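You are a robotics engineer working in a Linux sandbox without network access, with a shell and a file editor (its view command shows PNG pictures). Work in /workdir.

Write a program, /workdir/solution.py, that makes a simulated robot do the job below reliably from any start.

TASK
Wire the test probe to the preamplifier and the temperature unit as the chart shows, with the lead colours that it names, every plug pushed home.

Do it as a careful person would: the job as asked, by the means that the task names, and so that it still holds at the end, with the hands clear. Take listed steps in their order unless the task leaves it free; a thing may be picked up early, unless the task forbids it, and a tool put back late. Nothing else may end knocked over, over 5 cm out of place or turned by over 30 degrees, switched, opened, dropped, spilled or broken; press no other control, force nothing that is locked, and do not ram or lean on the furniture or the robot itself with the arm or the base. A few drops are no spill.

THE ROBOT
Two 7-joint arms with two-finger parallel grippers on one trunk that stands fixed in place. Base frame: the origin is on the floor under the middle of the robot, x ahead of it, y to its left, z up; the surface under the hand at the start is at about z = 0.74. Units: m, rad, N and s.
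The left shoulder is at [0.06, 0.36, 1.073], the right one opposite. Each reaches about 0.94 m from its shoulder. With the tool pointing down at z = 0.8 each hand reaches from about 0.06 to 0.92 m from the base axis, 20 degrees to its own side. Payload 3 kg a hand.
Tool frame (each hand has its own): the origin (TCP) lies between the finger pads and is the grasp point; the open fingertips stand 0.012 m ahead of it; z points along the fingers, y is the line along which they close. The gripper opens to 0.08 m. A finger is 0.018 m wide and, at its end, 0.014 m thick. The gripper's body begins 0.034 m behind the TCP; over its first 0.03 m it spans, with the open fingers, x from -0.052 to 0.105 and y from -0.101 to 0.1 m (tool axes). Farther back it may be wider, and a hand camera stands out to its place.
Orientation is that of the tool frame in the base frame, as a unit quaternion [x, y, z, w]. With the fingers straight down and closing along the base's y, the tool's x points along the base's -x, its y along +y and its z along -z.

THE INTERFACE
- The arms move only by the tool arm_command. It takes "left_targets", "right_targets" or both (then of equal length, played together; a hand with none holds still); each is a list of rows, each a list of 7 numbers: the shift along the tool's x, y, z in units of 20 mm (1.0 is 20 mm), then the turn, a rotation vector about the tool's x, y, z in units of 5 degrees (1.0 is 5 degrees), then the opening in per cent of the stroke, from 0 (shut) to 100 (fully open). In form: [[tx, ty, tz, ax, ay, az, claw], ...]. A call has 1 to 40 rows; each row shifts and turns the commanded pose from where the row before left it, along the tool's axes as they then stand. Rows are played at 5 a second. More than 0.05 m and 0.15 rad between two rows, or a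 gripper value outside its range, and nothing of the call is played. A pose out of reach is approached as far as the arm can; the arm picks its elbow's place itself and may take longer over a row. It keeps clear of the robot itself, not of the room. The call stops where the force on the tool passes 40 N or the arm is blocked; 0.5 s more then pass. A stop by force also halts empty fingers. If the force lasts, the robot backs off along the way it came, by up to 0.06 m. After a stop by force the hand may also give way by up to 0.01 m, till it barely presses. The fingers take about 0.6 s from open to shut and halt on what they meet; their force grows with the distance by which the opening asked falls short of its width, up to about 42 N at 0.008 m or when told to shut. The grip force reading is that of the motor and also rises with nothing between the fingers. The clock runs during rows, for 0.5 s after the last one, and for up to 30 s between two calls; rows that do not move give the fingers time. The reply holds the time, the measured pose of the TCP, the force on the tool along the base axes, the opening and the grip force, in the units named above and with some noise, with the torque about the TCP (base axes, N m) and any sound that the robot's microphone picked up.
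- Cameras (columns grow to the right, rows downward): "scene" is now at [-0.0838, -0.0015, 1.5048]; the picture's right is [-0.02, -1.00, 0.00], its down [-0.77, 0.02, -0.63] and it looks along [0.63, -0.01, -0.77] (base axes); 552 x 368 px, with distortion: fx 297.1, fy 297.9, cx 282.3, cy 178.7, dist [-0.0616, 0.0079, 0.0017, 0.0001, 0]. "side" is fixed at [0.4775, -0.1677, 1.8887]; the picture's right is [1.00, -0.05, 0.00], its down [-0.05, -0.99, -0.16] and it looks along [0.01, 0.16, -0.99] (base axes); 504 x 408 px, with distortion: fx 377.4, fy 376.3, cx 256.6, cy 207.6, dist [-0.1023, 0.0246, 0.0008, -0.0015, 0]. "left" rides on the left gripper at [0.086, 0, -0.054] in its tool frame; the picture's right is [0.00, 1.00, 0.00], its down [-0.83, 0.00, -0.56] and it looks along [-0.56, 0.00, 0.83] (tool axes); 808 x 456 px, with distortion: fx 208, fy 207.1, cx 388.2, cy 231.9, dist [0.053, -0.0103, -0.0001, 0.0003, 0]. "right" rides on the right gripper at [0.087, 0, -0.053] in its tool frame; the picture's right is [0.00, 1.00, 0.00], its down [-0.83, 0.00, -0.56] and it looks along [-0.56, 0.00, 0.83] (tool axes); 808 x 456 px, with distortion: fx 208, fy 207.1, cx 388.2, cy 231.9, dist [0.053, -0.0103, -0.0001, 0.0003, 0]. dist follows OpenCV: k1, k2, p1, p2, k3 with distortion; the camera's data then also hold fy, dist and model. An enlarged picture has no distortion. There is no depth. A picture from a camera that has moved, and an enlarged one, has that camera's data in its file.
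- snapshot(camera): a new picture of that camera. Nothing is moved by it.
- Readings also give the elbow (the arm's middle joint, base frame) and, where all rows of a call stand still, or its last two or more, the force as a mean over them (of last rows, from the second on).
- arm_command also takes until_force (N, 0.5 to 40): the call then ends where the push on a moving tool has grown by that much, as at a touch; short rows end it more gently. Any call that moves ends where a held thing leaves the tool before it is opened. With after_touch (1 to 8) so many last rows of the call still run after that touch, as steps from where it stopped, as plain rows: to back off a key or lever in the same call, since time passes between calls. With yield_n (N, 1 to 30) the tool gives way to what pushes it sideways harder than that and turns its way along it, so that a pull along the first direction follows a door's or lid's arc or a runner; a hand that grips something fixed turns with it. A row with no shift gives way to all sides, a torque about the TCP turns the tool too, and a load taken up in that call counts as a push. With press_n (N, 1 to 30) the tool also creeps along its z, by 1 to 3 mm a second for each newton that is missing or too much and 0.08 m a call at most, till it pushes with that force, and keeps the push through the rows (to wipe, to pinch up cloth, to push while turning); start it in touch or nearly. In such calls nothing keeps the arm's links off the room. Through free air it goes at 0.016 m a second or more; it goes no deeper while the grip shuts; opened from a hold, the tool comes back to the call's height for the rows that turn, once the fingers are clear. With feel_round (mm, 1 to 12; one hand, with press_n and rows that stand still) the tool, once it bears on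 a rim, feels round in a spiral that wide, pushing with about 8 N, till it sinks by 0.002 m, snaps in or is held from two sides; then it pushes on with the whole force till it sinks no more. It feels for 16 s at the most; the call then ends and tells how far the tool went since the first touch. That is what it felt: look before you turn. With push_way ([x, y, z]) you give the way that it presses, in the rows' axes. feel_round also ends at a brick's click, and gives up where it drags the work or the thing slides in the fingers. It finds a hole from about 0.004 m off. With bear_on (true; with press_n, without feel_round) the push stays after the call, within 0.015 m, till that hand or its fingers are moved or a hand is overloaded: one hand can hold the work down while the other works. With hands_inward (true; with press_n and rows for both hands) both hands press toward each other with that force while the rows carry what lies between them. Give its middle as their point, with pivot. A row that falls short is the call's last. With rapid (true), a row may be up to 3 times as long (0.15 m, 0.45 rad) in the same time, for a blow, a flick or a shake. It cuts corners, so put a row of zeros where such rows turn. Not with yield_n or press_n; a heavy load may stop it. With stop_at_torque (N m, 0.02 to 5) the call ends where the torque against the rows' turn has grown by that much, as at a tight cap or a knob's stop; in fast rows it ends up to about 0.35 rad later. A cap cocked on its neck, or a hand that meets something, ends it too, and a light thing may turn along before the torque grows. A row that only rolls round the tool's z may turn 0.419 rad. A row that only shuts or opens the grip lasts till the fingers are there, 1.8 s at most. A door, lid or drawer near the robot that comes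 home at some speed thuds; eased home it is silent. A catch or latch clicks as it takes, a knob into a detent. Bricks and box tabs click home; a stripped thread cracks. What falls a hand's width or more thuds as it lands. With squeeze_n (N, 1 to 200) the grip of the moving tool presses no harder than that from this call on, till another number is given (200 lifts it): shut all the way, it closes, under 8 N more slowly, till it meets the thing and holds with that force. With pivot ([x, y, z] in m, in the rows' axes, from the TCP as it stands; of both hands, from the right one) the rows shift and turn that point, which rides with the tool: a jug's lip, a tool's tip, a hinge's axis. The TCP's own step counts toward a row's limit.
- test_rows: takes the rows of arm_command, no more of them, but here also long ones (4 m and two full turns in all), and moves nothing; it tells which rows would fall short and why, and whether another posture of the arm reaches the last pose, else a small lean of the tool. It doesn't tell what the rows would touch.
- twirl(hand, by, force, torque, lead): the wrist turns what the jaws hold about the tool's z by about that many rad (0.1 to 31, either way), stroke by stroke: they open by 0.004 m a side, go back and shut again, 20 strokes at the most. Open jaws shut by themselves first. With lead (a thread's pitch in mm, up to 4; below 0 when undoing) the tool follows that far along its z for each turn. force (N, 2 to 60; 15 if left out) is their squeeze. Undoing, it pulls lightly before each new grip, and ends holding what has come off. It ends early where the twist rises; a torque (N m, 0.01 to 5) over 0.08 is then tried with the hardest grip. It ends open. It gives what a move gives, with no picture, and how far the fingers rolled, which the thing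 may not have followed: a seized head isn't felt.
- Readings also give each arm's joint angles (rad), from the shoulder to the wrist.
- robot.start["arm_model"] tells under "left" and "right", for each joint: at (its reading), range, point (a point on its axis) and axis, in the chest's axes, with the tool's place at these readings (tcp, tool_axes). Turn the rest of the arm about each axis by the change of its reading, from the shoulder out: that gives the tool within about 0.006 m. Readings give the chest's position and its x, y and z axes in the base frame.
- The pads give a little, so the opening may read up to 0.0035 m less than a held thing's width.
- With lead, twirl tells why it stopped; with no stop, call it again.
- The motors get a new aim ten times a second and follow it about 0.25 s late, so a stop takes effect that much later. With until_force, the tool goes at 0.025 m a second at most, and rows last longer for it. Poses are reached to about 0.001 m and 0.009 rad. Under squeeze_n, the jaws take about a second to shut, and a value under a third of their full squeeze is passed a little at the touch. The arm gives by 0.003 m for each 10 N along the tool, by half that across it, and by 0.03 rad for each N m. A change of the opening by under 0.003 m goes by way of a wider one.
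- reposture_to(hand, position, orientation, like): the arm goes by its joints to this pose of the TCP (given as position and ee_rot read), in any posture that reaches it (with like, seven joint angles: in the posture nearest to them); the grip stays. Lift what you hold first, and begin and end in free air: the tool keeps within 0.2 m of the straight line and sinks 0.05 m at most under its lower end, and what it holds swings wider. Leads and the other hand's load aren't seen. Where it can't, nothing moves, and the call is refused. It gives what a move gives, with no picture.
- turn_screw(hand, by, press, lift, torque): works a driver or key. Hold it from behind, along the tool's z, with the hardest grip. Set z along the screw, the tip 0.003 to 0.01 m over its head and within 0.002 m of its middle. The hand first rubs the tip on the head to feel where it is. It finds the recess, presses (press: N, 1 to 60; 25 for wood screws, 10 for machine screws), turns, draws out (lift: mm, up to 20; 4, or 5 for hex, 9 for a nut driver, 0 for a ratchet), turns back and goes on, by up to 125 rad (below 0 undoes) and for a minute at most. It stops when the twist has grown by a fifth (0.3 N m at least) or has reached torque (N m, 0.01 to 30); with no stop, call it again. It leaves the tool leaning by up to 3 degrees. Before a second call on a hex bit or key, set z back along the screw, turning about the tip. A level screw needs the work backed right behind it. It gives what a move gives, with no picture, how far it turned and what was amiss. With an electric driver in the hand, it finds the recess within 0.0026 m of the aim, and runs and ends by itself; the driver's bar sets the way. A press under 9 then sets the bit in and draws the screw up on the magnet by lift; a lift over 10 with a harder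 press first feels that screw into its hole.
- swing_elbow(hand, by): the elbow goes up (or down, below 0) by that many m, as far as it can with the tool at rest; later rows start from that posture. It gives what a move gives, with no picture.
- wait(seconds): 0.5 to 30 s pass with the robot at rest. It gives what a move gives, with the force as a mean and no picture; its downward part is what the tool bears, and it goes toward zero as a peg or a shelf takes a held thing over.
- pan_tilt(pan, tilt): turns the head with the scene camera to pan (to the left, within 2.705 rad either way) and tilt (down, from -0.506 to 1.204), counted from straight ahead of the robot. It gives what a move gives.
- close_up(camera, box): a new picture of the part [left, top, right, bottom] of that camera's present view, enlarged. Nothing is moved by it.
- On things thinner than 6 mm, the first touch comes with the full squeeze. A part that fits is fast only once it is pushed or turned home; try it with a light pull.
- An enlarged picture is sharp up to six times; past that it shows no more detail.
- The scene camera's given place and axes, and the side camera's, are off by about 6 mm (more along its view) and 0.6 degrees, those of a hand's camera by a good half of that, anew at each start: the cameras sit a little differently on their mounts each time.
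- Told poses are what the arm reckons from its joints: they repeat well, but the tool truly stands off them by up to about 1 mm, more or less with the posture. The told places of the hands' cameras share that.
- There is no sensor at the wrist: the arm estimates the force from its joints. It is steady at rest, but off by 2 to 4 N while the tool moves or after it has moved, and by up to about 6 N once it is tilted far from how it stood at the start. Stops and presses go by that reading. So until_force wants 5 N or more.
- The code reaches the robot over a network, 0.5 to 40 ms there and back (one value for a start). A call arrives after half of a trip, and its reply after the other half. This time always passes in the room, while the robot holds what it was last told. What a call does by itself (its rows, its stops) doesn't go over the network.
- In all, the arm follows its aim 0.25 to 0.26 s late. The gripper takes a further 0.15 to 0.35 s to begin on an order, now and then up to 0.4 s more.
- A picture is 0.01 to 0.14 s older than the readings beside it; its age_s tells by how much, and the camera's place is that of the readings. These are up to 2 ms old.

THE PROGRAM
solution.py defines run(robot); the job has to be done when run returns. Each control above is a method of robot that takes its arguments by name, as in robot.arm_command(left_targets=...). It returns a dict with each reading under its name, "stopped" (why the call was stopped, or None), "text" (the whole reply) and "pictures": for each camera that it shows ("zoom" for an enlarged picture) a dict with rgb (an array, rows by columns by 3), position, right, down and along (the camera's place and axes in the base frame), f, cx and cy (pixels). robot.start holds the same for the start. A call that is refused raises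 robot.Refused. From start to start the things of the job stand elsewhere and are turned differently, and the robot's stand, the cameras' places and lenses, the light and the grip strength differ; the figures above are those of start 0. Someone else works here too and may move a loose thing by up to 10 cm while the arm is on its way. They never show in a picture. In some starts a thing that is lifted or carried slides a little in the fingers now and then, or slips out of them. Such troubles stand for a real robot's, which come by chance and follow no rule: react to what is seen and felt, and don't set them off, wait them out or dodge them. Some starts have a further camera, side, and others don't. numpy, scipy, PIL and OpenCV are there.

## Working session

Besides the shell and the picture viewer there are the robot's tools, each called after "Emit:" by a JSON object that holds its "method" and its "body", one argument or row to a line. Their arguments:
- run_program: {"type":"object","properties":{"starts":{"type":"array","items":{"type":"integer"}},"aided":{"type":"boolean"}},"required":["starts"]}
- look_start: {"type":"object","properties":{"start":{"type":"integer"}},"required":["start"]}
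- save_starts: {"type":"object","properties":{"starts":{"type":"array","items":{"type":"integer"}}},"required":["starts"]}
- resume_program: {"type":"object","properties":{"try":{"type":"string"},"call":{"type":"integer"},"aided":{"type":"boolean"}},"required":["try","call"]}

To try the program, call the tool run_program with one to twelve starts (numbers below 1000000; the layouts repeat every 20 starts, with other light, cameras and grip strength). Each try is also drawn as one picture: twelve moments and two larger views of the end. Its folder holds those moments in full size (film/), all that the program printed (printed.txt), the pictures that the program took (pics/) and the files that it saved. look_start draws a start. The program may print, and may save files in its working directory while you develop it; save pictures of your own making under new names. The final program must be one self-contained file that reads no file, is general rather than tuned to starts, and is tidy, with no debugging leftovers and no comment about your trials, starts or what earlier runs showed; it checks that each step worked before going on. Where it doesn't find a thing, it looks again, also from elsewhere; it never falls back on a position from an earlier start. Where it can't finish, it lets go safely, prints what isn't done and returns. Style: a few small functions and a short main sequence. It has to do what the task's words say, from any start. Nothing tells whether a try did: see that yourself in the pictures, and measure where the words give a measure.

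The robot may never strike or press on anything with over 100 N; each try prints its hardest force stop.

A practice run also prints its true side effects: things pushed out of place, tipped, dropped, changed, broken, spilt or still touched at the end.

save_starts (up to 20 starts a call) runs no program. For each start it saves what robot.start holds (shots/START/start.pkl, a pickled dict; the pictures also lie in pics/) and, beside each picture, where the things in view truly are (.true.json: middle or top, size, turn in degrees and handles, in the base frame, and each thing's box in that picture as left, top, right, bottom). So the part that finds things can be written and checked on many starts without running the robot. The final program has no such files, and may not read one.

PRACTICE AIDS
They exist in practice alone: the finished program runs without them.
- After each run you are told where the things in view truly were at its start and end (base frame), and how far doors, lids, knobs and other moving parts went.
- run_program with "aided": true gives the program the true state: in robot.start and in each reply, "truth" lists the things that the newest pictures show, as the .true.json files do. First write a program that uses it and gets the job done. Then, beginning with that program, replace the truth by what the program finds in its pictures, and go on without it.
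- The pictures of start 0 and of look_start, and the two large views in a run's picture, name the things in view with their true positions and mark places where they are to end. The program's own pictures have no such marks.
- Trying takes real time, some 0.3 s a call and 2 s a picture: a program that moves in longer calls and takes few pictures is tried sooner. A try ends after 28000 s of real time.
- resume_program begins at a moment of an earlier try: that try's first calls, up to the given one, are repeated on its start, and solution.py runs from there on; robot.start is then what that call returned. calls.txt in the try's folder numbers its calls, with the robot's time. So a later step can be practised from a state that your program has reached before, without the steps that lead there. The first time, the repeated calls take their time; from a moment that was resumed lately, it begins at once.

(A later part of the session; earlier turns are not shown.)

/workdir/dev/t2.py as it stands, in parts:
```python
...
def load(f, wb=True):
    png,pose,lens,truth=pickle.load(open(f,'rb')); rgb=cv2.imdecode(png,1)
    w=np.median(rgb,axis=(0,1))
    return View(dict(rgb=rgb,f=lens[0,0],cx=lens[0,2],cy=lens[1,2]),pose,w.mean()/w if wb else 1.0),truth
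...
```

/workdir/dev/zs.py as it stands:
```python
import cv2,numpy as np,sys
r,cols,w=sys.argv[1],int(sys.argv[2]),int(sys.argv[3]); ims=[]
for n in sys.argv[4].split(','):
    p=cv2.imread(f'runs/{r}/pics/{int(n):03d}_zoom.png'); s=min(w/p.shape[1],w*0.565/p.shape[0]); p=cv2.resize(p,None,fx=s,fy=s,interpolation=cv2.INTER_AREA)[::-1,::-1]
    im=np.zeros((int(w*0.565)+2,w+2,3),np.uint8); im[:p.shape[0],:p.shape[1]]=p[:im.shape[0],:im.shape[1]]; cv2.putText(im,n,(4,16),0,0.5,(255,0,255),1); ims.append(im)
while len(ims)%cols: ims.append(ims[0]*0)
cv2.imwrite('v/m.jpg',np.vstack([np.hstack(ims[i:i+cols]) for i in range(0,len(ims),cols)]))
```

View /workdir/runs/044_start88/film.png

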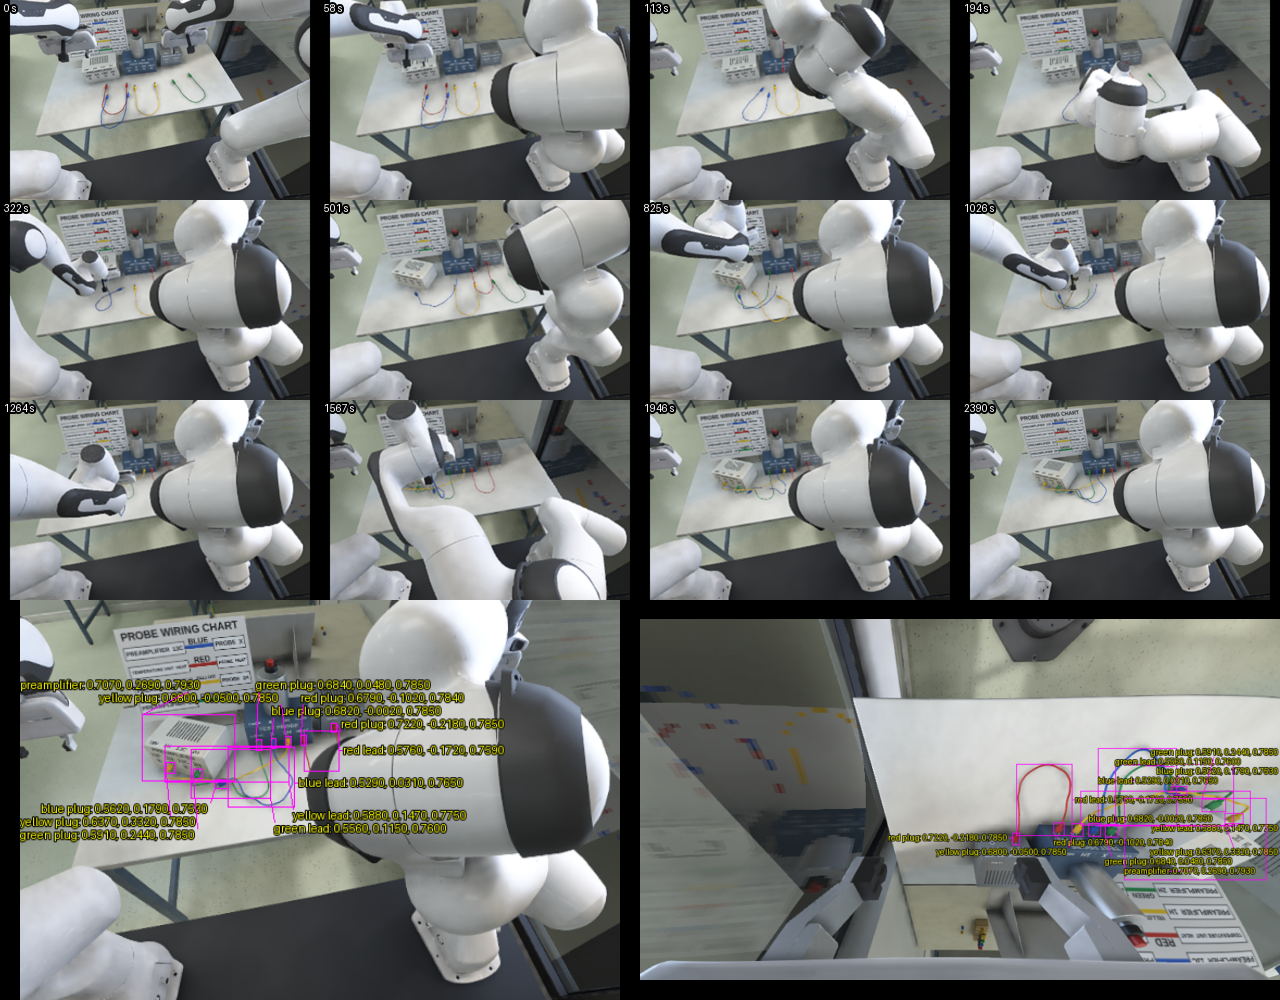

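```bash
cd /workdir && cat > dev/zl.py <<'E'
# list the close-ups of a final-build try: picture number, kind, call, time, camera place
import glob,os,json,sys
r='runs/'+sys.argv[1]
fs=sorted(glob.glob(r+'/pics/*_zoom.png'),key=lambda f:int(os.path.basename(f).split('_')[0]))
calls=[l.split() for l in open(r+'/calls.txt') if 'close_up' in l]
out=[]
for f,c in zip(fs,calls):
    j=json.load(open(f[:-4]+'.json')); p=j['position']; a=j['along']; n=os.path.basename(f).split('_')[0]
    kind='S' if p[2]>1.04 else 'b' if a[0]>0.8 and p[2]>0.9 else 'i' if p[2]<0.835 else 'g'
    out.append(f"{n}{kind}/{c[0]}({p[0]*100:.0f},{p[1]*100:.0f})" if kind!='S' else f"{n}S")
print(' '.join(out[8:]))
E
python3 dev/zl.py 044_start88
```

```text
057S 063S 073g/62(49,9) 075i/64(49,9) 095b/77(56,-22) 099i/81(58,-22) 125S 131S 140g/117(45,-13) 142i/119(45,-13) 152b/127(52,-10) 156i/131(55,-10) 181S 187S 195g/167(42,9) 198i/169(41,9) 213b/182(51,19) 218i/186(53,19) 243S 248S 257g/223(51,30) 276S 281S 289g/253(50,34) 292i/255(50,34) 301b/263(52,0) 305i/267(55,-0) 334S 339S 348g/308(50,-39) 350i/310(50,-39) 365b/323(52,5) 369i/327(55,5) 393S 398S 406g/363(43,12) 409i/365(43,12) 417b/373(51,14) 419b/375(47,14) 421g/377(45,32) 426i/381(47,30) 451S 456S 465g/419(48,-3) 472S 477S 485g/439(40,-10) 509S 514S 523g/474(46,10) 525i/476(46,10) 539g/489(49,41) 543i/493(52,39) 570S 575S 583g/532(41,27) 590S 595S 603g/552(33,27) 621S 626S 634g/582(46,11) 636i/584(46,12) 645b/592(52,-5) 649i/596(55,-5) 673g/620(49,38) 676g/623(47,36) 679g/626(47,36) 691S 696S 703b/649(52,0) 717b/662(52,0) 721i/666(55,0) 743S 749S 756b/700(52,0) 770b/713(52,0) 774i/717(55,-0) 799S 804S 812g/755(51,9) 820S 825S 832b/774(52,0) 846b/787(52,0) 850i/791(55,-0) 872S 877S 885g/826(54,8) 892S 897S 905g/846(53,8) 915S 920S 928g/868(53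,8) 935S 940S 947b/887(52,-0) 961b/900(52,0) 965i/904(55,0) 989S 994S 999S 1004S 1011b/950(52,0) 1025b/963(52,0) 1029i/967(55,0) 1055S 1060S 1065S 1070S 1078g/1015(42,-2) 1085S 1090S 1098g/1035(66,3) 1105S 1110S 1115S 1120S 1127b/1064(52,0) 1141b/1077(52,-0) 1145i/1081(55,-0) 1168S 1173S 1181g/1117(58,3) 1188S 1193S 1201g/1137(57,3) 1209S 1214S 1222g/1157(58,2) 1229S 1234S 1242g/1177(58,3) 1249S 1254S 1262g/1197(58,3) 1269S 1274S 1282g/1217(52,8) 1289S 1294S 1302g/1237(58,3) 1309S 1315S 1322b/1256(52,0) 1335b/1269(52,0) 1339i/1273(55,0) 1361S 1366S 1373b/1306(52,0) 1386b/1319(52,0) 1390i/1323(55,0) 1417S 1422S 1430g/1362(46,10) 1437S 1442S 1450g/1382(44,5) 1457S 1462S 1469S 1474S 1482g/1414(47,9) 1489S 1494S 1502g/1434(44,6) 1509S 1514S 1522g/1454(54,7)
```

```bash
cd /workdir && python3 dev/zs.py 044_start88 4 390 243,276,305,393,417,419,421,426,451,509,539,543,570,621,691,743,872,1055,1168,1509
```

```text
(no output)
```

View /workdir/v/m.jpg

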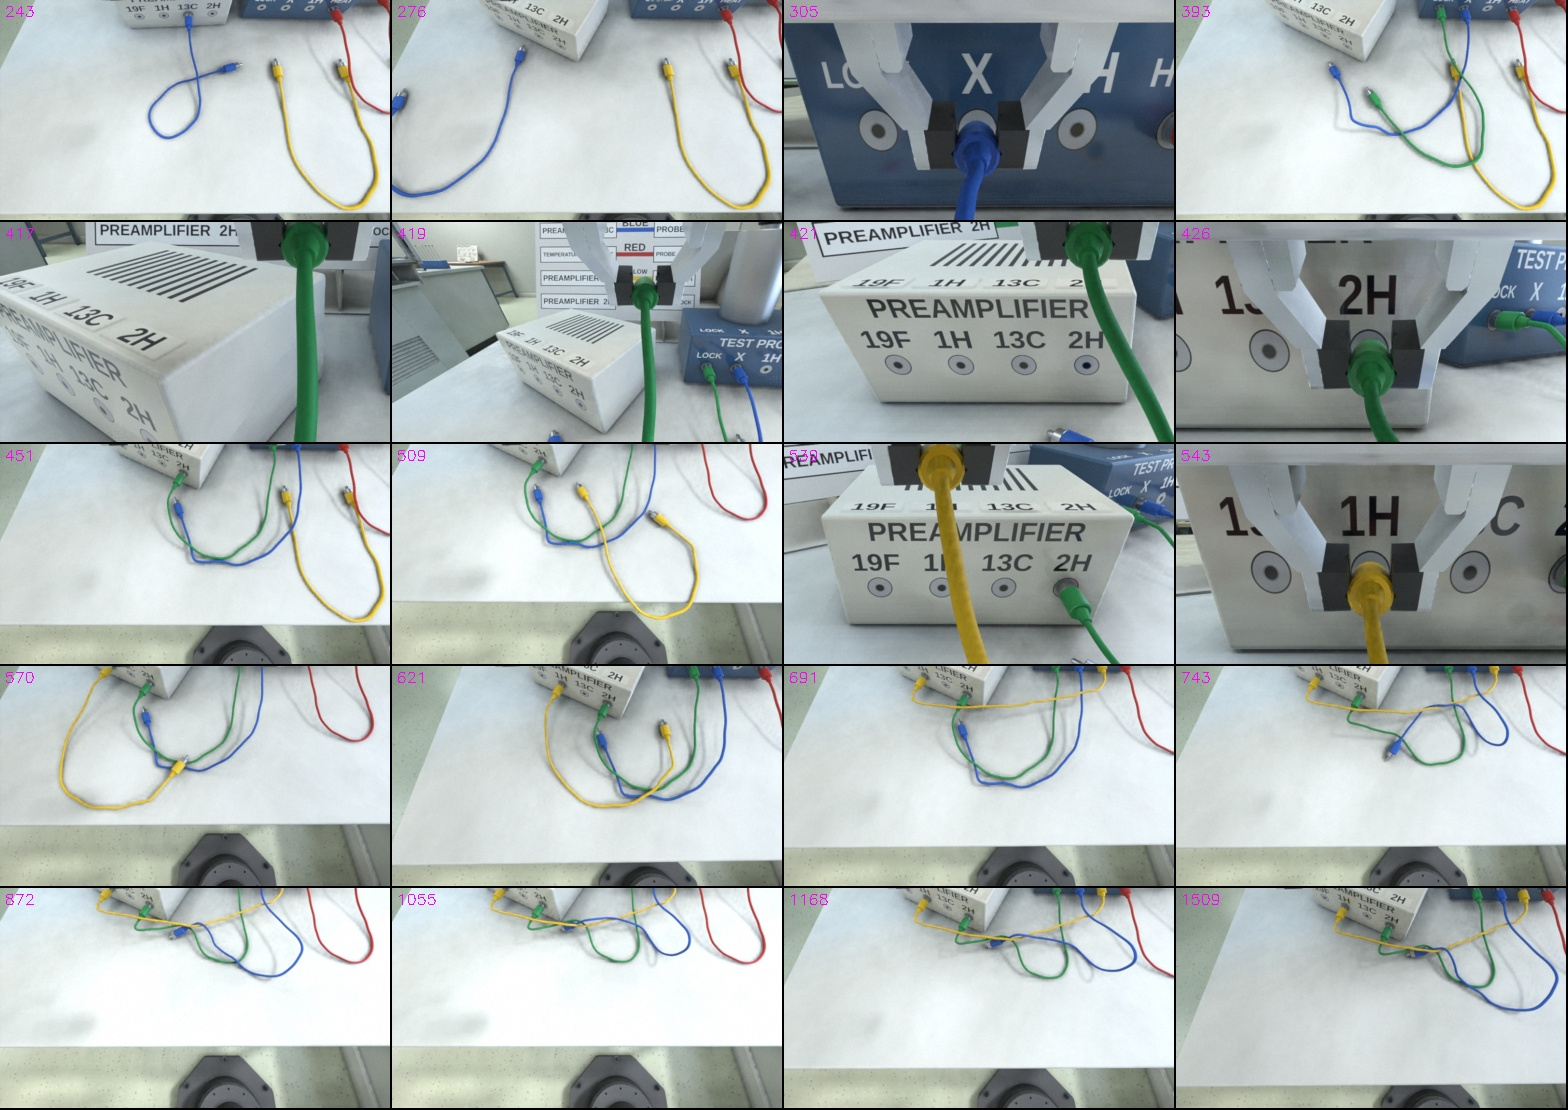

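```bash
cd /workdir && awk '$1>=204 && $1<=243' runs/044_start88/calls.txt | tr '\n' ';'; python3 - <<'E'
import cv2,numpy as np
P='runs/044_start88/'
a=cv2.imread(P+'pics/248_zoom.png')[::-1,::-1]; b=cv2.imread(P+'pics/257_zoom.png')[::-1,::-1]
import glob; c=cv2.imread(glob.glob(P+'film/*_322s.png')[0]); print(c.shape)
h,w=c.shape[:2]
r=lambda p:cv2.resize(p,(520,293))
cv2.imwrite('v/m.jpg',np.hstack([r(a),r(b),r(c[int(h*.1):int(h*.6),int(w*.1):int(w*.69)])]))
E
```

```text
204 342.8 s arm_command;205 345.0 s arm_command;206 345.4 s test_rows;207 348.6 s arm_command;208 348.6 s test_rows;209 350.9 s arm_command;210 350.9 s close_up;211 350.9 s test_rows;212 353.1 s arm_command;213 353.9 s test_rows;214 355.8 s arm_command;215 355.8 s close_up;216 355.9 s test_rows;217 357.8 s arm_command;218 360.8 s test_rows;219 360.8 s test_rows;220 360.8 s test_rows;221 363.3 s arm_command;222 365.0 s arm_command;223 365.0 s close_up;224 369.6 s arm_command;225 370.3 s arm_command;226 371.8 s arm_command;227 372.9 s arm_command;228 374.4 s arm_command;229 379.7 s arm_command;230 386.7 s arm_command;231 393.8 s arm_command;232 395.1 s arm_command;233 396.3 s arm_command;234 398.2 s arm_command;235 400.1 s arm_command;236 400.5 s test_rows;237 403.2 s arm_command;238 403.2 s test_rows;239 406.1 s arm_command;240 406.1 s close_up;241 406.1 s test_rows;242 409.0 s arm_command;243 409.6 s test_rows;(400, 640, 3)
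```

View /workdir/v/m.jpg

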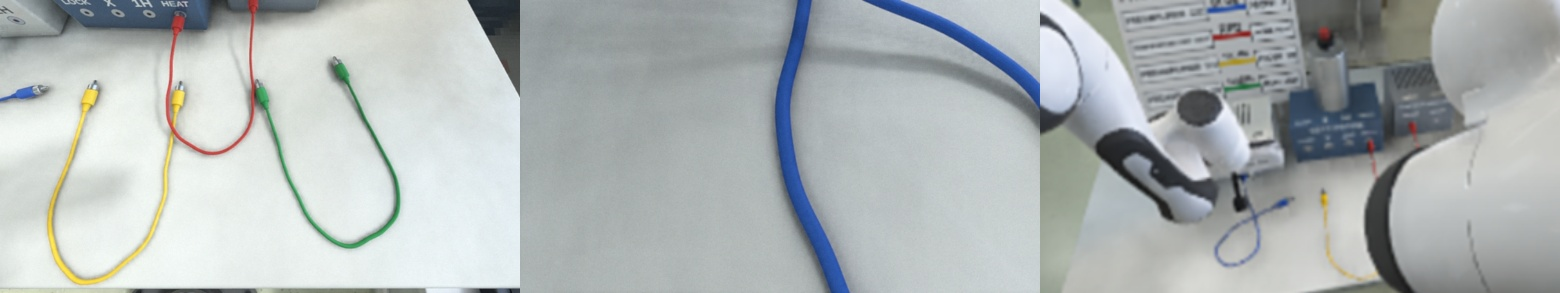

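```bash
cd /workdir && cat > dev/peek.py <<'E'
def run(robot):
    s = robot.start
    print({k: s[k] for k in s if k.startswith(("left_", "right_")) and ("force" in k or "position" in k or "width" in k)}, s.get("stopped"), s.get("heard"))
    for cam in ("scene", "left", "right"):
        robot.snapshot(camera=cam)
E
cp dev/peek.py solution.py
```

```text
(no output)
```

Emit:
{"method": "resume_program", "body": {
  "try": "044_start88",
  "call": 228,
  "aided": true
}}

```text
start 88: the program ran to its end; ended at 374 s after 3 calls; force stops 0; side effects: coax blue is still touched; picture: runs/045_start88/film.png
truly, at the start (base frame, m): blue lead middle [0.4, 0.164, 0.744]; blue plug middle [0.533, 0.2, 0.748], turned -104.0 degrees; blue plug middle [0.521, 0.072, 0.748], turned -103.0 degrees; red lead middle [0.484, 0.158, 0.743]; red plug middle [0.619, 0.208, 0.748], turned -100.0 degrees; red plug middle [0.605, 0.076, 0.748], turned -96.0 degrees; yellow lead middle [0.441, -0.039, 0.743]; yellow plug middle [0.572, 0.025, 0.748], turned -91.0 degrees; yellow plug middle [0.57, -0.107, 0.748], turned -91.0 degrees; green lead middle [0.471, -0.335, 0.743]; green plug middle [0.575, -0.232, 0.748], turned -72.0 degrees; green plug middle [0.615, -0.357, 0.748], turned -72.0 degrees; preamplifier middle [0.754, 0.231, 0.793], turned -87.0 degrees; temperature unit middle [0.813, -0.252, 0.793], turned -89.0 degrees; test probe middle [0.766, -0.03, 0.88], turned -92.0 degrees
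truly, at the end (base frame, m): blue lead middle [0.531, 0.21, 0.751]; blue plug middle [0.579, 0.117, 0.748], turned -166.0 degrees; blue plug middle [0.665, 0.202, 0.785], turned -87.0 degrees; red lead middle [0.575, -0.166, 0.761]; red plug middle [0.679, -0.102, 0.786], turned -91.0 degrees; red plug middle [0.722, -0.218, 0.785], turned -90.0 degrees; yellow lead middle [0.441, -0.039, 0.743]; yellow plug middle [0.572, 0.025, 0.748], turned -91.0 degrees; yellow plug middle [0.57, -0.107, 0.748], turned -91.0 degrees; green lead middle [0.471, -0.334, 0.743]; green plug middle [0.575, -0.232, 0.748], turned -72.0 degrees; green plug middle [0.615, -0.357, 0.748], turned -72.0 degrees; preamplifier middle [0.754, 0.231, 0.793], turned -87.0 degrees; test probe middle [0.766, -0.03, 0.88], turned -92.0 degrees; wiring chart middle [0.949, 0.24, 0.903], turned -90.0 degrees
{'left_position': [0.5448, 0.2278, 0.7534], 'left_wrist_force': [-1.9, -0.3, 2.2], 'left_mean force': [-1.95, -0.81, 2.18], 'left_gripper_width': 0.003, 'left_grip_force': 40.2, 'right_position': [0.4198, -0.43, 1.0992], 'right_wrist_force': [0.5, -1.5, 1.0], 'right_mean force': [0.41, -0.76, 1.72], 'right_gripper_width': 0.0801, 'right_grip_force': 0.1} None None
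```

```bash
cd /workdir && cp dev/sol039.py solution.py; ls runs/045_start88/pics
```

```text
264_scene.json
264_scene.png
265_left.json
265_left.png
266_right.json
266_right.png
```

```bash
cd /workdir && cp dev/peek.py solution.py
```

```text
(no output)
```

Emit:
{"method": "resume_program", "body": {
  "try": "044_start88",
  "call": 230,
  "aided": true
}}

```text
start 88: the program ran to its end; ended at 387 s after 3 calls; force stops 0; side effects: coax blue is still touched; picture: runs/046_start88/film.png
truly, at the start (base frame, m): blue lead middle [0.4, 0.164, 0.744]; blue plug middle [0.533, 0.2, 0.748], turned -104.0 degrees; blue plug middle [0.521, 0.072, 0.748], turned -103.0 degrees; red lead middle [0.484, 0.158, 0.743]; red plug middle [0.619, 0.208, 0.748], turned -100.0 degrees; red plug middle [0.605, 0.076, 0.748], turned -96.0 degrees; yellow lead middle [0.441, -0.039, 0.743]; yellow plug middle [0.572, 0.025, 0.748], turned -91.0 degrees; yellow plug middle [0.57, -0.107, 0.748], turned -91.0 degrees; green lead middle [0.471, -0.335, 0.743]; green plug middle [0.575, -0.232, 0.748], turned -72.0 degrees; green plug middle [0.615, -0.357, 0.748], turned -72.0 degrees; preamplifier middle [0.754, 0.231, 0.793], turned -87.0 degrees; temperature unit middle [0.813, -0.252, 0.793], turned -89.0 degrees; test probe middle [0.766, -0.03, 0.88], turned -92.0 degrees
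truly, at the end (base frame, m): blue lead middle [0.574, 0.092, 0.837]; blue plug middle [0.586, 0.092, 0.797], turned -148.0 degrees; blue plug middle [0.665, 0.202, 0.785], turned -87.0 degrees; red lead middle [0.575, -0.166, 0.761]; red plug middle [0.679, -0.102, 0.786], turned -91.0 degrees; red plug middle [0.722, -0.218, 0.785], turned -90.0 degrees; yellow lead middle [0.441, -0.039, 0.743]; yellow plug middle [0.572, 0.025, 0.748], turned -91.0 degrees; yellow plug middle [0.57, -0.107, 0.748], turned -91.0 degrees; green lead middle [0.471, -0.334, 0.743]; green plug middle [0.575, -0.232, 0.748], turned -72.0 degrees; green plug middle [0.615, -0.357, 0.748], turned -72.0 degrees; test probe middle [0.766, -0.03, 0.88], turned -92.0 degrees; preamplifier middle [0.754, 0.231, 0.793], turned -87.0 degrees; wiring chart middle [0.949, 0.24, 0.903], turned -90.0 degrees; temperature unit middle [0.813, -0.252, 0.793], turned -89.0 degrees
{'left_position': [0.5753, 0.0726, 0.9121], 'left_wrist_force': [-0.2, -0.4, 0.0], 'left_gripper_width': 0.003, 'left_grip_force': 40.3, 'right_position': [0.4197, -0.4301, 1.0996], 'right_wrist_force': [-0.1, 0.3, 0.0], 'right_gripper_width': 0.0801, 'right_grip_force': 0.0} None None
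```

```bash
cd /workdir && cp dev/sol039.py solution.py; python3 - <<'E'
import cv2,glob,numpy as np
cv2.imwrite('v/m.jpg',np.hstack([cv2.imread(glob.glob(f'runs/{r}_start88/pics/*_left.png')[0])[::-1,::-1][100:456,100:708] for r in ('045','046')]))
E
```

```text
(no output)
```

View /workdir/v/m.jpg

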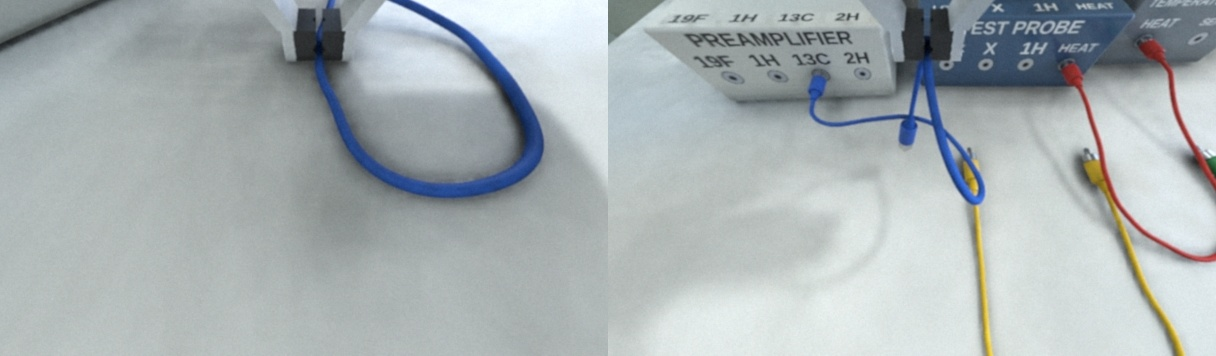

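```bash
cd /workdir && md5sum solution.py dev/sol039.py && ls && wc -l src/*.py && cat dev/peek.py && sed -n 215,245p tries/044_start88/calls.txt 2>/dev/null | cut -c1-220 || ls -d */ | head -50
```

```text
d2183135775df9b4295236799acb2b43  solution.py
d2183135775df9b4295236799acb2b43  dev/sol039.py
dev
pics
runs
shots
solution.py
src
start0
v
  295 src/a_core.py
  199 src/b_boxes.py
   98 src/c_chart.py
  104 src/d_plugs.py
  305 src/e_plan.py
  327 src/f_do.py
 1328 total
def run(robot):
    s = robot.start
    print({k: s[k] for k in s if k.startswith(("left_", "right_")) and ("force" in k or "position" in k or "width" in k)}, s.get("stopped"), s.get("heard"))
    for cam in ("scene", "left", "right"):
        robot.snapshot(camera=cam)
```

```bash
cd /workdir && cat src/f_do.py
```

```text
# ---------------------------------------------------------------- handling

def around(pose, reach):
    return place(pose, lattice([-reach, reach], [-reach, reach], [0]))


def measure_plug(hand, grasp, upper):
    """The pose of a plug, from a view of it and a second one from lower down."""
    near = [one for one in loose_plugs(upper, grasp.colour, spot(grasp.part), 0.1)
            if norm(spot(one[1]) - spot(grasp.part)) < 0.015 and one[1][:3, 0] @ grasp.part[:3, 0] > 0.9]
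    if not near:
        raise Snag("the plug is no longer there")
    grasp.part = max(near, key=lambda one: one[0])[1]
    hand.go(raised(grasp.pose, TABLE + 0.06), until_force=15)
    views = [upper, hand.look(around(grasp.part, 0.03))]
    plug, score = fit_plug(views, grasp.colour, grasp.part, [0.003, 0.001, 0.003, 2, 3])
    #D log('MEASURE', pp(plug), score, 'clutter', grasp.clutter(upper), truth_of(grasp.colour, plug))
    if plug[2, 3] < PLUG_Z + 0.0018 and plug[2, 0] > -0.12:
        plug, score = fit_plug(views, grasp.colour, grasp.part, [0.002, 0.001, 0, 2, 0])
        #D log('FLAT', pp(plug), score, truth_of(grasp.colour, plug))
    if score < 0.2:
        raise Snag("the plug is no longer there")
    return plug


def measure_cable(grasp, view):
    """The pose of a piece of cable, from a view along it."""
    near = [pose for pose in cable_pieces(view, grasp.colour, spot(grasp.part), 0.03)
            if abs(pose[:3, 0] @ grasp.part[:3, 0]) > 0.8]
    if not near:
        raise Snag("the cable is no longer there")
    piece = min(near, key=lambda pose: norm(spot(pose) - spot(grasp.part)))
    #D log('CABLE', pp(piece))
    return piece @ frame(yaw=180 * (piece[:3, 0] @ grasp.part[:3, 0] < 0))


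def holding(hand, grasp):
    return hand.opening == 0 and abs(hand.width - grasp.thickness) < 0.0014


def sink(hand, height):
    """Lower the hand to a height, the last millimetres slowly. Tells whether it got there."""
    for above, step in ((0.003, 0.004), (0, 0.001)):
        if hand.play(between(hand.goal, frame(z=height + above - hand.pose[2, 3]) @ hand.goal, step, 1), until_force=8):
            break
    return hand.pose[2, 3] < height + 0.003


def pick(bench, hand, grasp):
    """Take a plug or a cable from the table and lift it."""
    bench.setbacks.append(spot(grasp.part))
    hand.opening = 0.05
    hand.travel(raised(grasp.pose, OVERHEAD))
    hand.go(raised(grasp.pose))
    view = hand.look(around(grasp.part, 0.045))
    #D log('CLUTTER', grasp.clutter(view))
    fixed = [colour for colour in HUES if colour != grasp.colour and bench.anchors(colour)]
    if grasp.clutter(view) > 0.045 * min(bench.failures(grasp), 3) or grasp.clutter(view, fixed) > 0.045:
        raise Snag("another lead is in the way of the fingers")
    grasp.part = measure_cable(grasp, view) if grasp.slack else measure_plug(hand, grasp, view)
    if bench.room(grasp.pose) < 0.002:
        raise Snag("there is no room for the hand")
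    hand.opening = grasp.opening
    hand.go(frame(z=0.02) @ grasp.pose, step=0.01, until_force=15)
    hand.settle(frame(z=0.02) @ grasp.pose)
    if not sink(hand, grasp.pose[2, 3]):
        raise Snag("something is in the way of the fingers")
    hand.set_fingers(0)
    if not holding(hand, grasp):
        raise Snag("the fingers did not close on the one thing")
    hand.carry(raised(hand.goal))
    bench.setbacks.pop()


def rake(bench, hand, grasp):
    """Set the shut fingers down beyond a cable and drag it toward the robot."""
    bench.setbacks.append(spot(grasp.part))
    hand.opening = 0
    hand.travel(raised(grasp.pose, OVERHEAD))
    hand.go(raised(grasp.pose))
    hand.go(frame(z=0.02) @ grasp.pose, step=0.01, until_force=15)
    sink(hand, grasp.pose[2, 3])
    hand.play(between(hand.goal, frame(-0.1) @ hand.goal, 0.02, 1), until_force=TUG)
    hand.go(raised(hand.goal))


def plug_gap(view, socket):
    """By how much the plug in a socket stands out from home in a view of the face; infinite if none is seen."""
    home = socket.pose @ frame(-HOME)
    plug, score = fit_plug([view], socket.colour, home, [0.004, 0.0005, 0, 1, 0], pivot=HOME + 0.004)
    #D log('SEATED', socket.colour, pp(inv(home) @ plug), score, truth_of(socket.colour, home))
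    #D keep(f"seat{DEV['calls']}_{socket.colour}{socket.offset:.3f}", view, home)
    return -(inv(home) @ plug)[0, 3] if score > 0.15 else np.inf


def take_hold(bench, hand, grasp, socket):
    """Close the fingers on the plug that is in a socket. Gives the hand's pose with that plug home."""
    gap = plug_gap(check_box(hand, socket.box, socket.offset), socket)
    home = stance(bench, socket, grasp.grip)[0]
    hold = backed(home, socket, gap if 0.001 < gap < 0.01 else 0.001)
    hand.opening = 0.026
    hand.go(raised(hold @ frame(z=0.025)))
    hand.go(hold @ frame(z=0.025), hold, step=0.01, until_force=TUG)
    hand.settle(hold)
    hand.set_fingers(0)
    socket.wired, socket.snapped = not hand.empty, False
    if not holding(hand, grasp):
        raise Snag("the fingers did not close on a plug in the socket")
    return home


def draw_plug(hand, socket):
    """Draw the held plug out of its socket and lift it."""
    hand.go(backed(hand.goal, socket, 0.02), step=0.002, until_force=15)
    socket.wired = False
    hand.carry(raised(hand.goal))


def release(hand, opening=0.026):
    """Open the fingers a little and draw them off along their own line, then up."""
    hand.set_fingers(max(opening, hand.width + 0.01, hand.opening))
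    clear = hand.goal @ frame(z=0.025)
    hand.go(clear, raised(clear, max(HIGH, clear[2, 3])), step=0.02)


def lay_down(hand, grasp, rest):
    """Bring the held lead's plug down at rest, backing up meanwhile so that it lies straight."""
    pose, drift = grasp.laying(rest), max(grasp.slack - 0.035, 0.03)
    hand.play(between(hand.goal, raised(frame(drift) @ pose, HIGH + grasp.slack / 3), 0.02, 0.1), until_force=TUG)
    hand.play(between(hand.goal, frame(-drift) @ raised(hand.goal, pose[2, 3] + 0.015), 0.02, 1), until_force=TUG)
    sink(hand, pose[2, 3] + 0.001)
    release(hand, 0.036)


def sight_in(hand, socket, grip, doubt):
    """With the pin before the socket, see how the plug has slipped in the fingers. Gives the grip as it is now.

    With doubt, a slip that is within the error of seeing it is not believed.
    """
    view = hand.look(place(socket.pose, lattice([0], [-0.085, 0.085], [-0.03, 0.04])))
    shade = cv2.GaussianBlur(np.log(view.tint(socket.colour) + 0.08), (0, 0), 1)
    rise, pitch, _ = lattice(np.arange(-0.008, 0.005, 0.00025), range(-12, 25), [0]).T
    slips, plug = frame(REAR, 0, rise, 0, pitch) @ frame(-REAR), hand.pose @ inv(grip)
    contrast = edge_contrast(view, shade, plug, plug @ slips, (0.0004, 0.0008))
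    #D log('SIGHT', pp(slips[np.argmax(contrast)]), contrast.max(), 'true in hand', truth_of(socket.colour, plug))
    #D keep(f"sight{DEV['calls']}_{socket.colour}", view, plug)
    if contrast.max() < 0.4:
        raise Snag("the plug has slipped in the fingers")
    tip = slips[np.argmax(contrast)] @ frame(TIP)
    seen, error = np.array([tip[2, 3], slope(tip)]), np.array([0.0012, 2.5])
    rise, pitch = seen - doubt * np.clip(seen, -error, error)
    return frame(TIP) @ inv(frame(TIP, 0, rise, 0, min(pitch, slope(grip) - LEAST_TILT))) @ grip


def push_home(hand, grasp, socket, home):
    """Push the plug in by small steps, giving way sideways, until it snaps. Tells whether its pin went in."""
    axis, rest, felt = socket.pose[:3, 0], hand.force, False
    for _ in range(40):
        load = hand.force - rest
        push, short = -load @ axis, (spot(home) - spot(hand.pose)) @ axis
        socket.snapped |= "snap" in hand.heard
        #D log('push', round(short * 1000, 1), round(push, 1), np.round(socket.pose[:3, :3].T @ load, 1)[1:], hand.heard)
        if push > 8 and short > 0.0085 and not felt:
            felt = True
            way = axis @ hand.goal[:3, :3] * hand.FLIP
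            hand.play([hand.goal] * 2, press_n=9, feel_round=5, push_way=way.tolist())
            #D log('FELT', DEV['text'][-400:])
            hand.goal = hand.pose
            continue
        if push > (10 if socket.snapped or short > 0.0095 else 16) or short < -0.005 or not holding(hand, grasp):
            break
        aside = load + push * axis
        step = axis * (0.002 if push < 6 else 0.001) + 0.0001 * aside * (norm(aside) > 2)
        if hand.play([frame(*step) @ hand.goal] * 3):
            break
    hand.play([backed(hand.goal, socket, max(push, 0) * 0.0003)])
    return socket.snapped or short < 0.005


def plug_in(bench, hand, grasp, socket):
    """Take the held plug to its socket and push it home, allowing for how it is seen to lie in the fingers.

    One that goes in but does not snap has slid back in them, and is taken hold of afresh.
    """
    for doubt in (True, False):
        check_box(hand, socket.box, socket.offset)
        if not holding(hand, grasp):
            raise Snag("the plug has slipped in the fingers")
        home, planned = stance(bench, socket, grasp.grip)
        ready = backed(home, socket, 0.022)
        hand.carry(raised(ready))
        hand.go(frame(z=0.008) @ ready, step=0.01, until_force=15)
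        hand.go(ready, step=0.002, until_force=15)
        home, room = stance(bench, socket, sight_in(hand, socket, grasp.grip, doubt))
        #D log('STANCE', pp(home), room)
        if room < min(planned, 0) - 0.001:
            raise Snag("there is no room for the hand")
        hand.go(backed(home, socket, 0.017), step=0.005)
        hand.settle(backed(home, socket, 0.017))
        hand.play([backed(hand.goal, socket, -0.002)] * 3)
        socket.wired = push_home(hand, grasp, socket, home)
        if socket.wired and not socket.snapped:
            #D log('RESEAT')
            release(hand)
            push_home(hand, grasp, socket, take_hold(bench, hand, grasp, socket))
        if socket.snapped:
            return release(hand)
        draw_plug(hand, socket)
    raise Snag("the plug did not go in")


def let_go(bench, hand, grasp, socket):
    """After a snag: put down what the hand holds, unless it is in the socket, and get the hand clear."""
    if hand.empty or hand.goal[2, 3] < TABLE + 0.03 or (socket and socket.wired):
        return release(hand)
    hand.play(between(hand.goal, raised(hand.goal, max(hand.goal[2, 3], HIGH)), 0.02, 1), until_force=TUG)
    lay_down(hand, grasp, free_place(bench, hand, grasp, spot(hand.pose), *bench.anchors(grasp.colour)))


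def make_move(bench, hand, grasp, socket, rest=None, way=()):
    """Take a lead along a way, then plug it in or, without a socket, lay it down at rest."""
    bench.moves.append(grasp)
    #D DEV['colour'] = grasp.colour
    try:
        if grasp.grip is RAKE:
            return rake(bench, hand, grasp)
        if socket and socket.wired:
            take_hold(bench, hand, grasp, socket)
            draw_plug(hand, socket)
        else:
            pick(bench, hand, grasp)
        hand.carry(*way)
        #D log('LAID', truths(DEV['colour']))
        if socket:
            plug_in(bench, hand, grasp, socket)
        else:
            lay_down(hand, grasp, rest)
    except Snag:
        let_go(bench, hand, grasp, socket)
        raise


def nudge(bench, socket):
    """Turn a socket's box by a few degrees: shut fingers push the far end of its face back and a little up."""
    box, hand = socket.box, nearer_hand(bench.hands, socket.box.pose)
    box.nudges += 1
    park(*bench.hands)
    check_box(hand, box)
    aside = -np.sign(socket.offset) * (BOX_WIDTH[box.count] / 2 - 0.024)
    ready = box.pose @ frame(-0.025, aside, 0.012, pitch=TILT + 3)
    if bench.room(ready) > 0.005:
        hand.opening = 0
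        hand.go(raised(ready))
        hand.go(ready, step=0.01, until_force=15)
        for _ in range(18):
            hand.play([frame(z=0.0008) @ backed(hand.goal, socket, -0.002)] * 3)
        hand.go(ready, raised(ready), step=0.02)
        #D was = box.pose
        check_box(hand, box)
        #D log('NUDGE', pp(was), pp(box.pose), stance(bench, socket, LONG_GRIP)[1])


def make_room(bench):
    """Nudge any box that stands so close to the next that the hand cannot get to one of its sockets."""
    bare = replace(bench, sockets=[])
    for socket in bench.sockets:
        while not socket.wired and socket.box.nudges < 3 and stance(bare, socket, LONG_GRIP)[1] < 0.003:
            nudge(bench, socket)


def is_home(hand, socket, view):
    """Whether a socket's plug has snapped in and is still seen there, in the view or in a second one."""
    return socket.snapped and (plug_gap(view, socket) < 0.0045
                               or plug_gap(check_box(hand, socket.box, socket.offset), socket) < 0.0045)


def inspect(bench):
    """Look at every socket, and redo the first one whose plug is not home. Tells whether all were."""
    for box in bench.boxes:
        park(*bench.hands)
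        hand = nearer_hand(bench.hands, box.pose)
        view = check_box(hand, box)
        for socket in bench.sockets:
            if socket.box is box and not is_home(hand, socket, view):
                make_move(bench, hand, grasp_in(bench, socket), socket)
                return False
    return True


def wire(bench):
    """Make moves until every plug is in and is seen to be home."""
    for _ in range(40):
        try:
            if not all(socket.wired for socket in bench.sockets):
                make_room(bench)
                make_move(bench, *choose(bench, *survey(bench)))
            elif inspect(bench):
                #D print('wired', _, 'moves', bench.snags, 'snags')
                return
        except Snag as snag:
            #D log('SNAG', snag)
            bench.snags += 1
    loose = [colour for colour in HUES if bench.open_sockets(colour)]
    raise Snag("these leads are not wired: " + ", ".join(loose) if loose else "not every plug was seen home")


def prepare(hands):
    """Set up the cameras, find the boxes and read the chart."""
    for hand in hands:
        hand.travel(frame(0.38, hand.pose[1, 3], 1.12))
    for hand in hands:
        calibrate(hand)
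        park(hand)
    boxes = find_boxes(hands)
    return Bench(hands, boxes, read_chart(hands, boxes))


def run(robot):
    hands = [Hand(robot, "left"), Hand(robot, "right")]
    try:
        wire(prepare(hands))
    except Snag as snag:
        print("Not done:", snag)
    for hand in hands:
        with suppress(Snag):
            park(hand)
```

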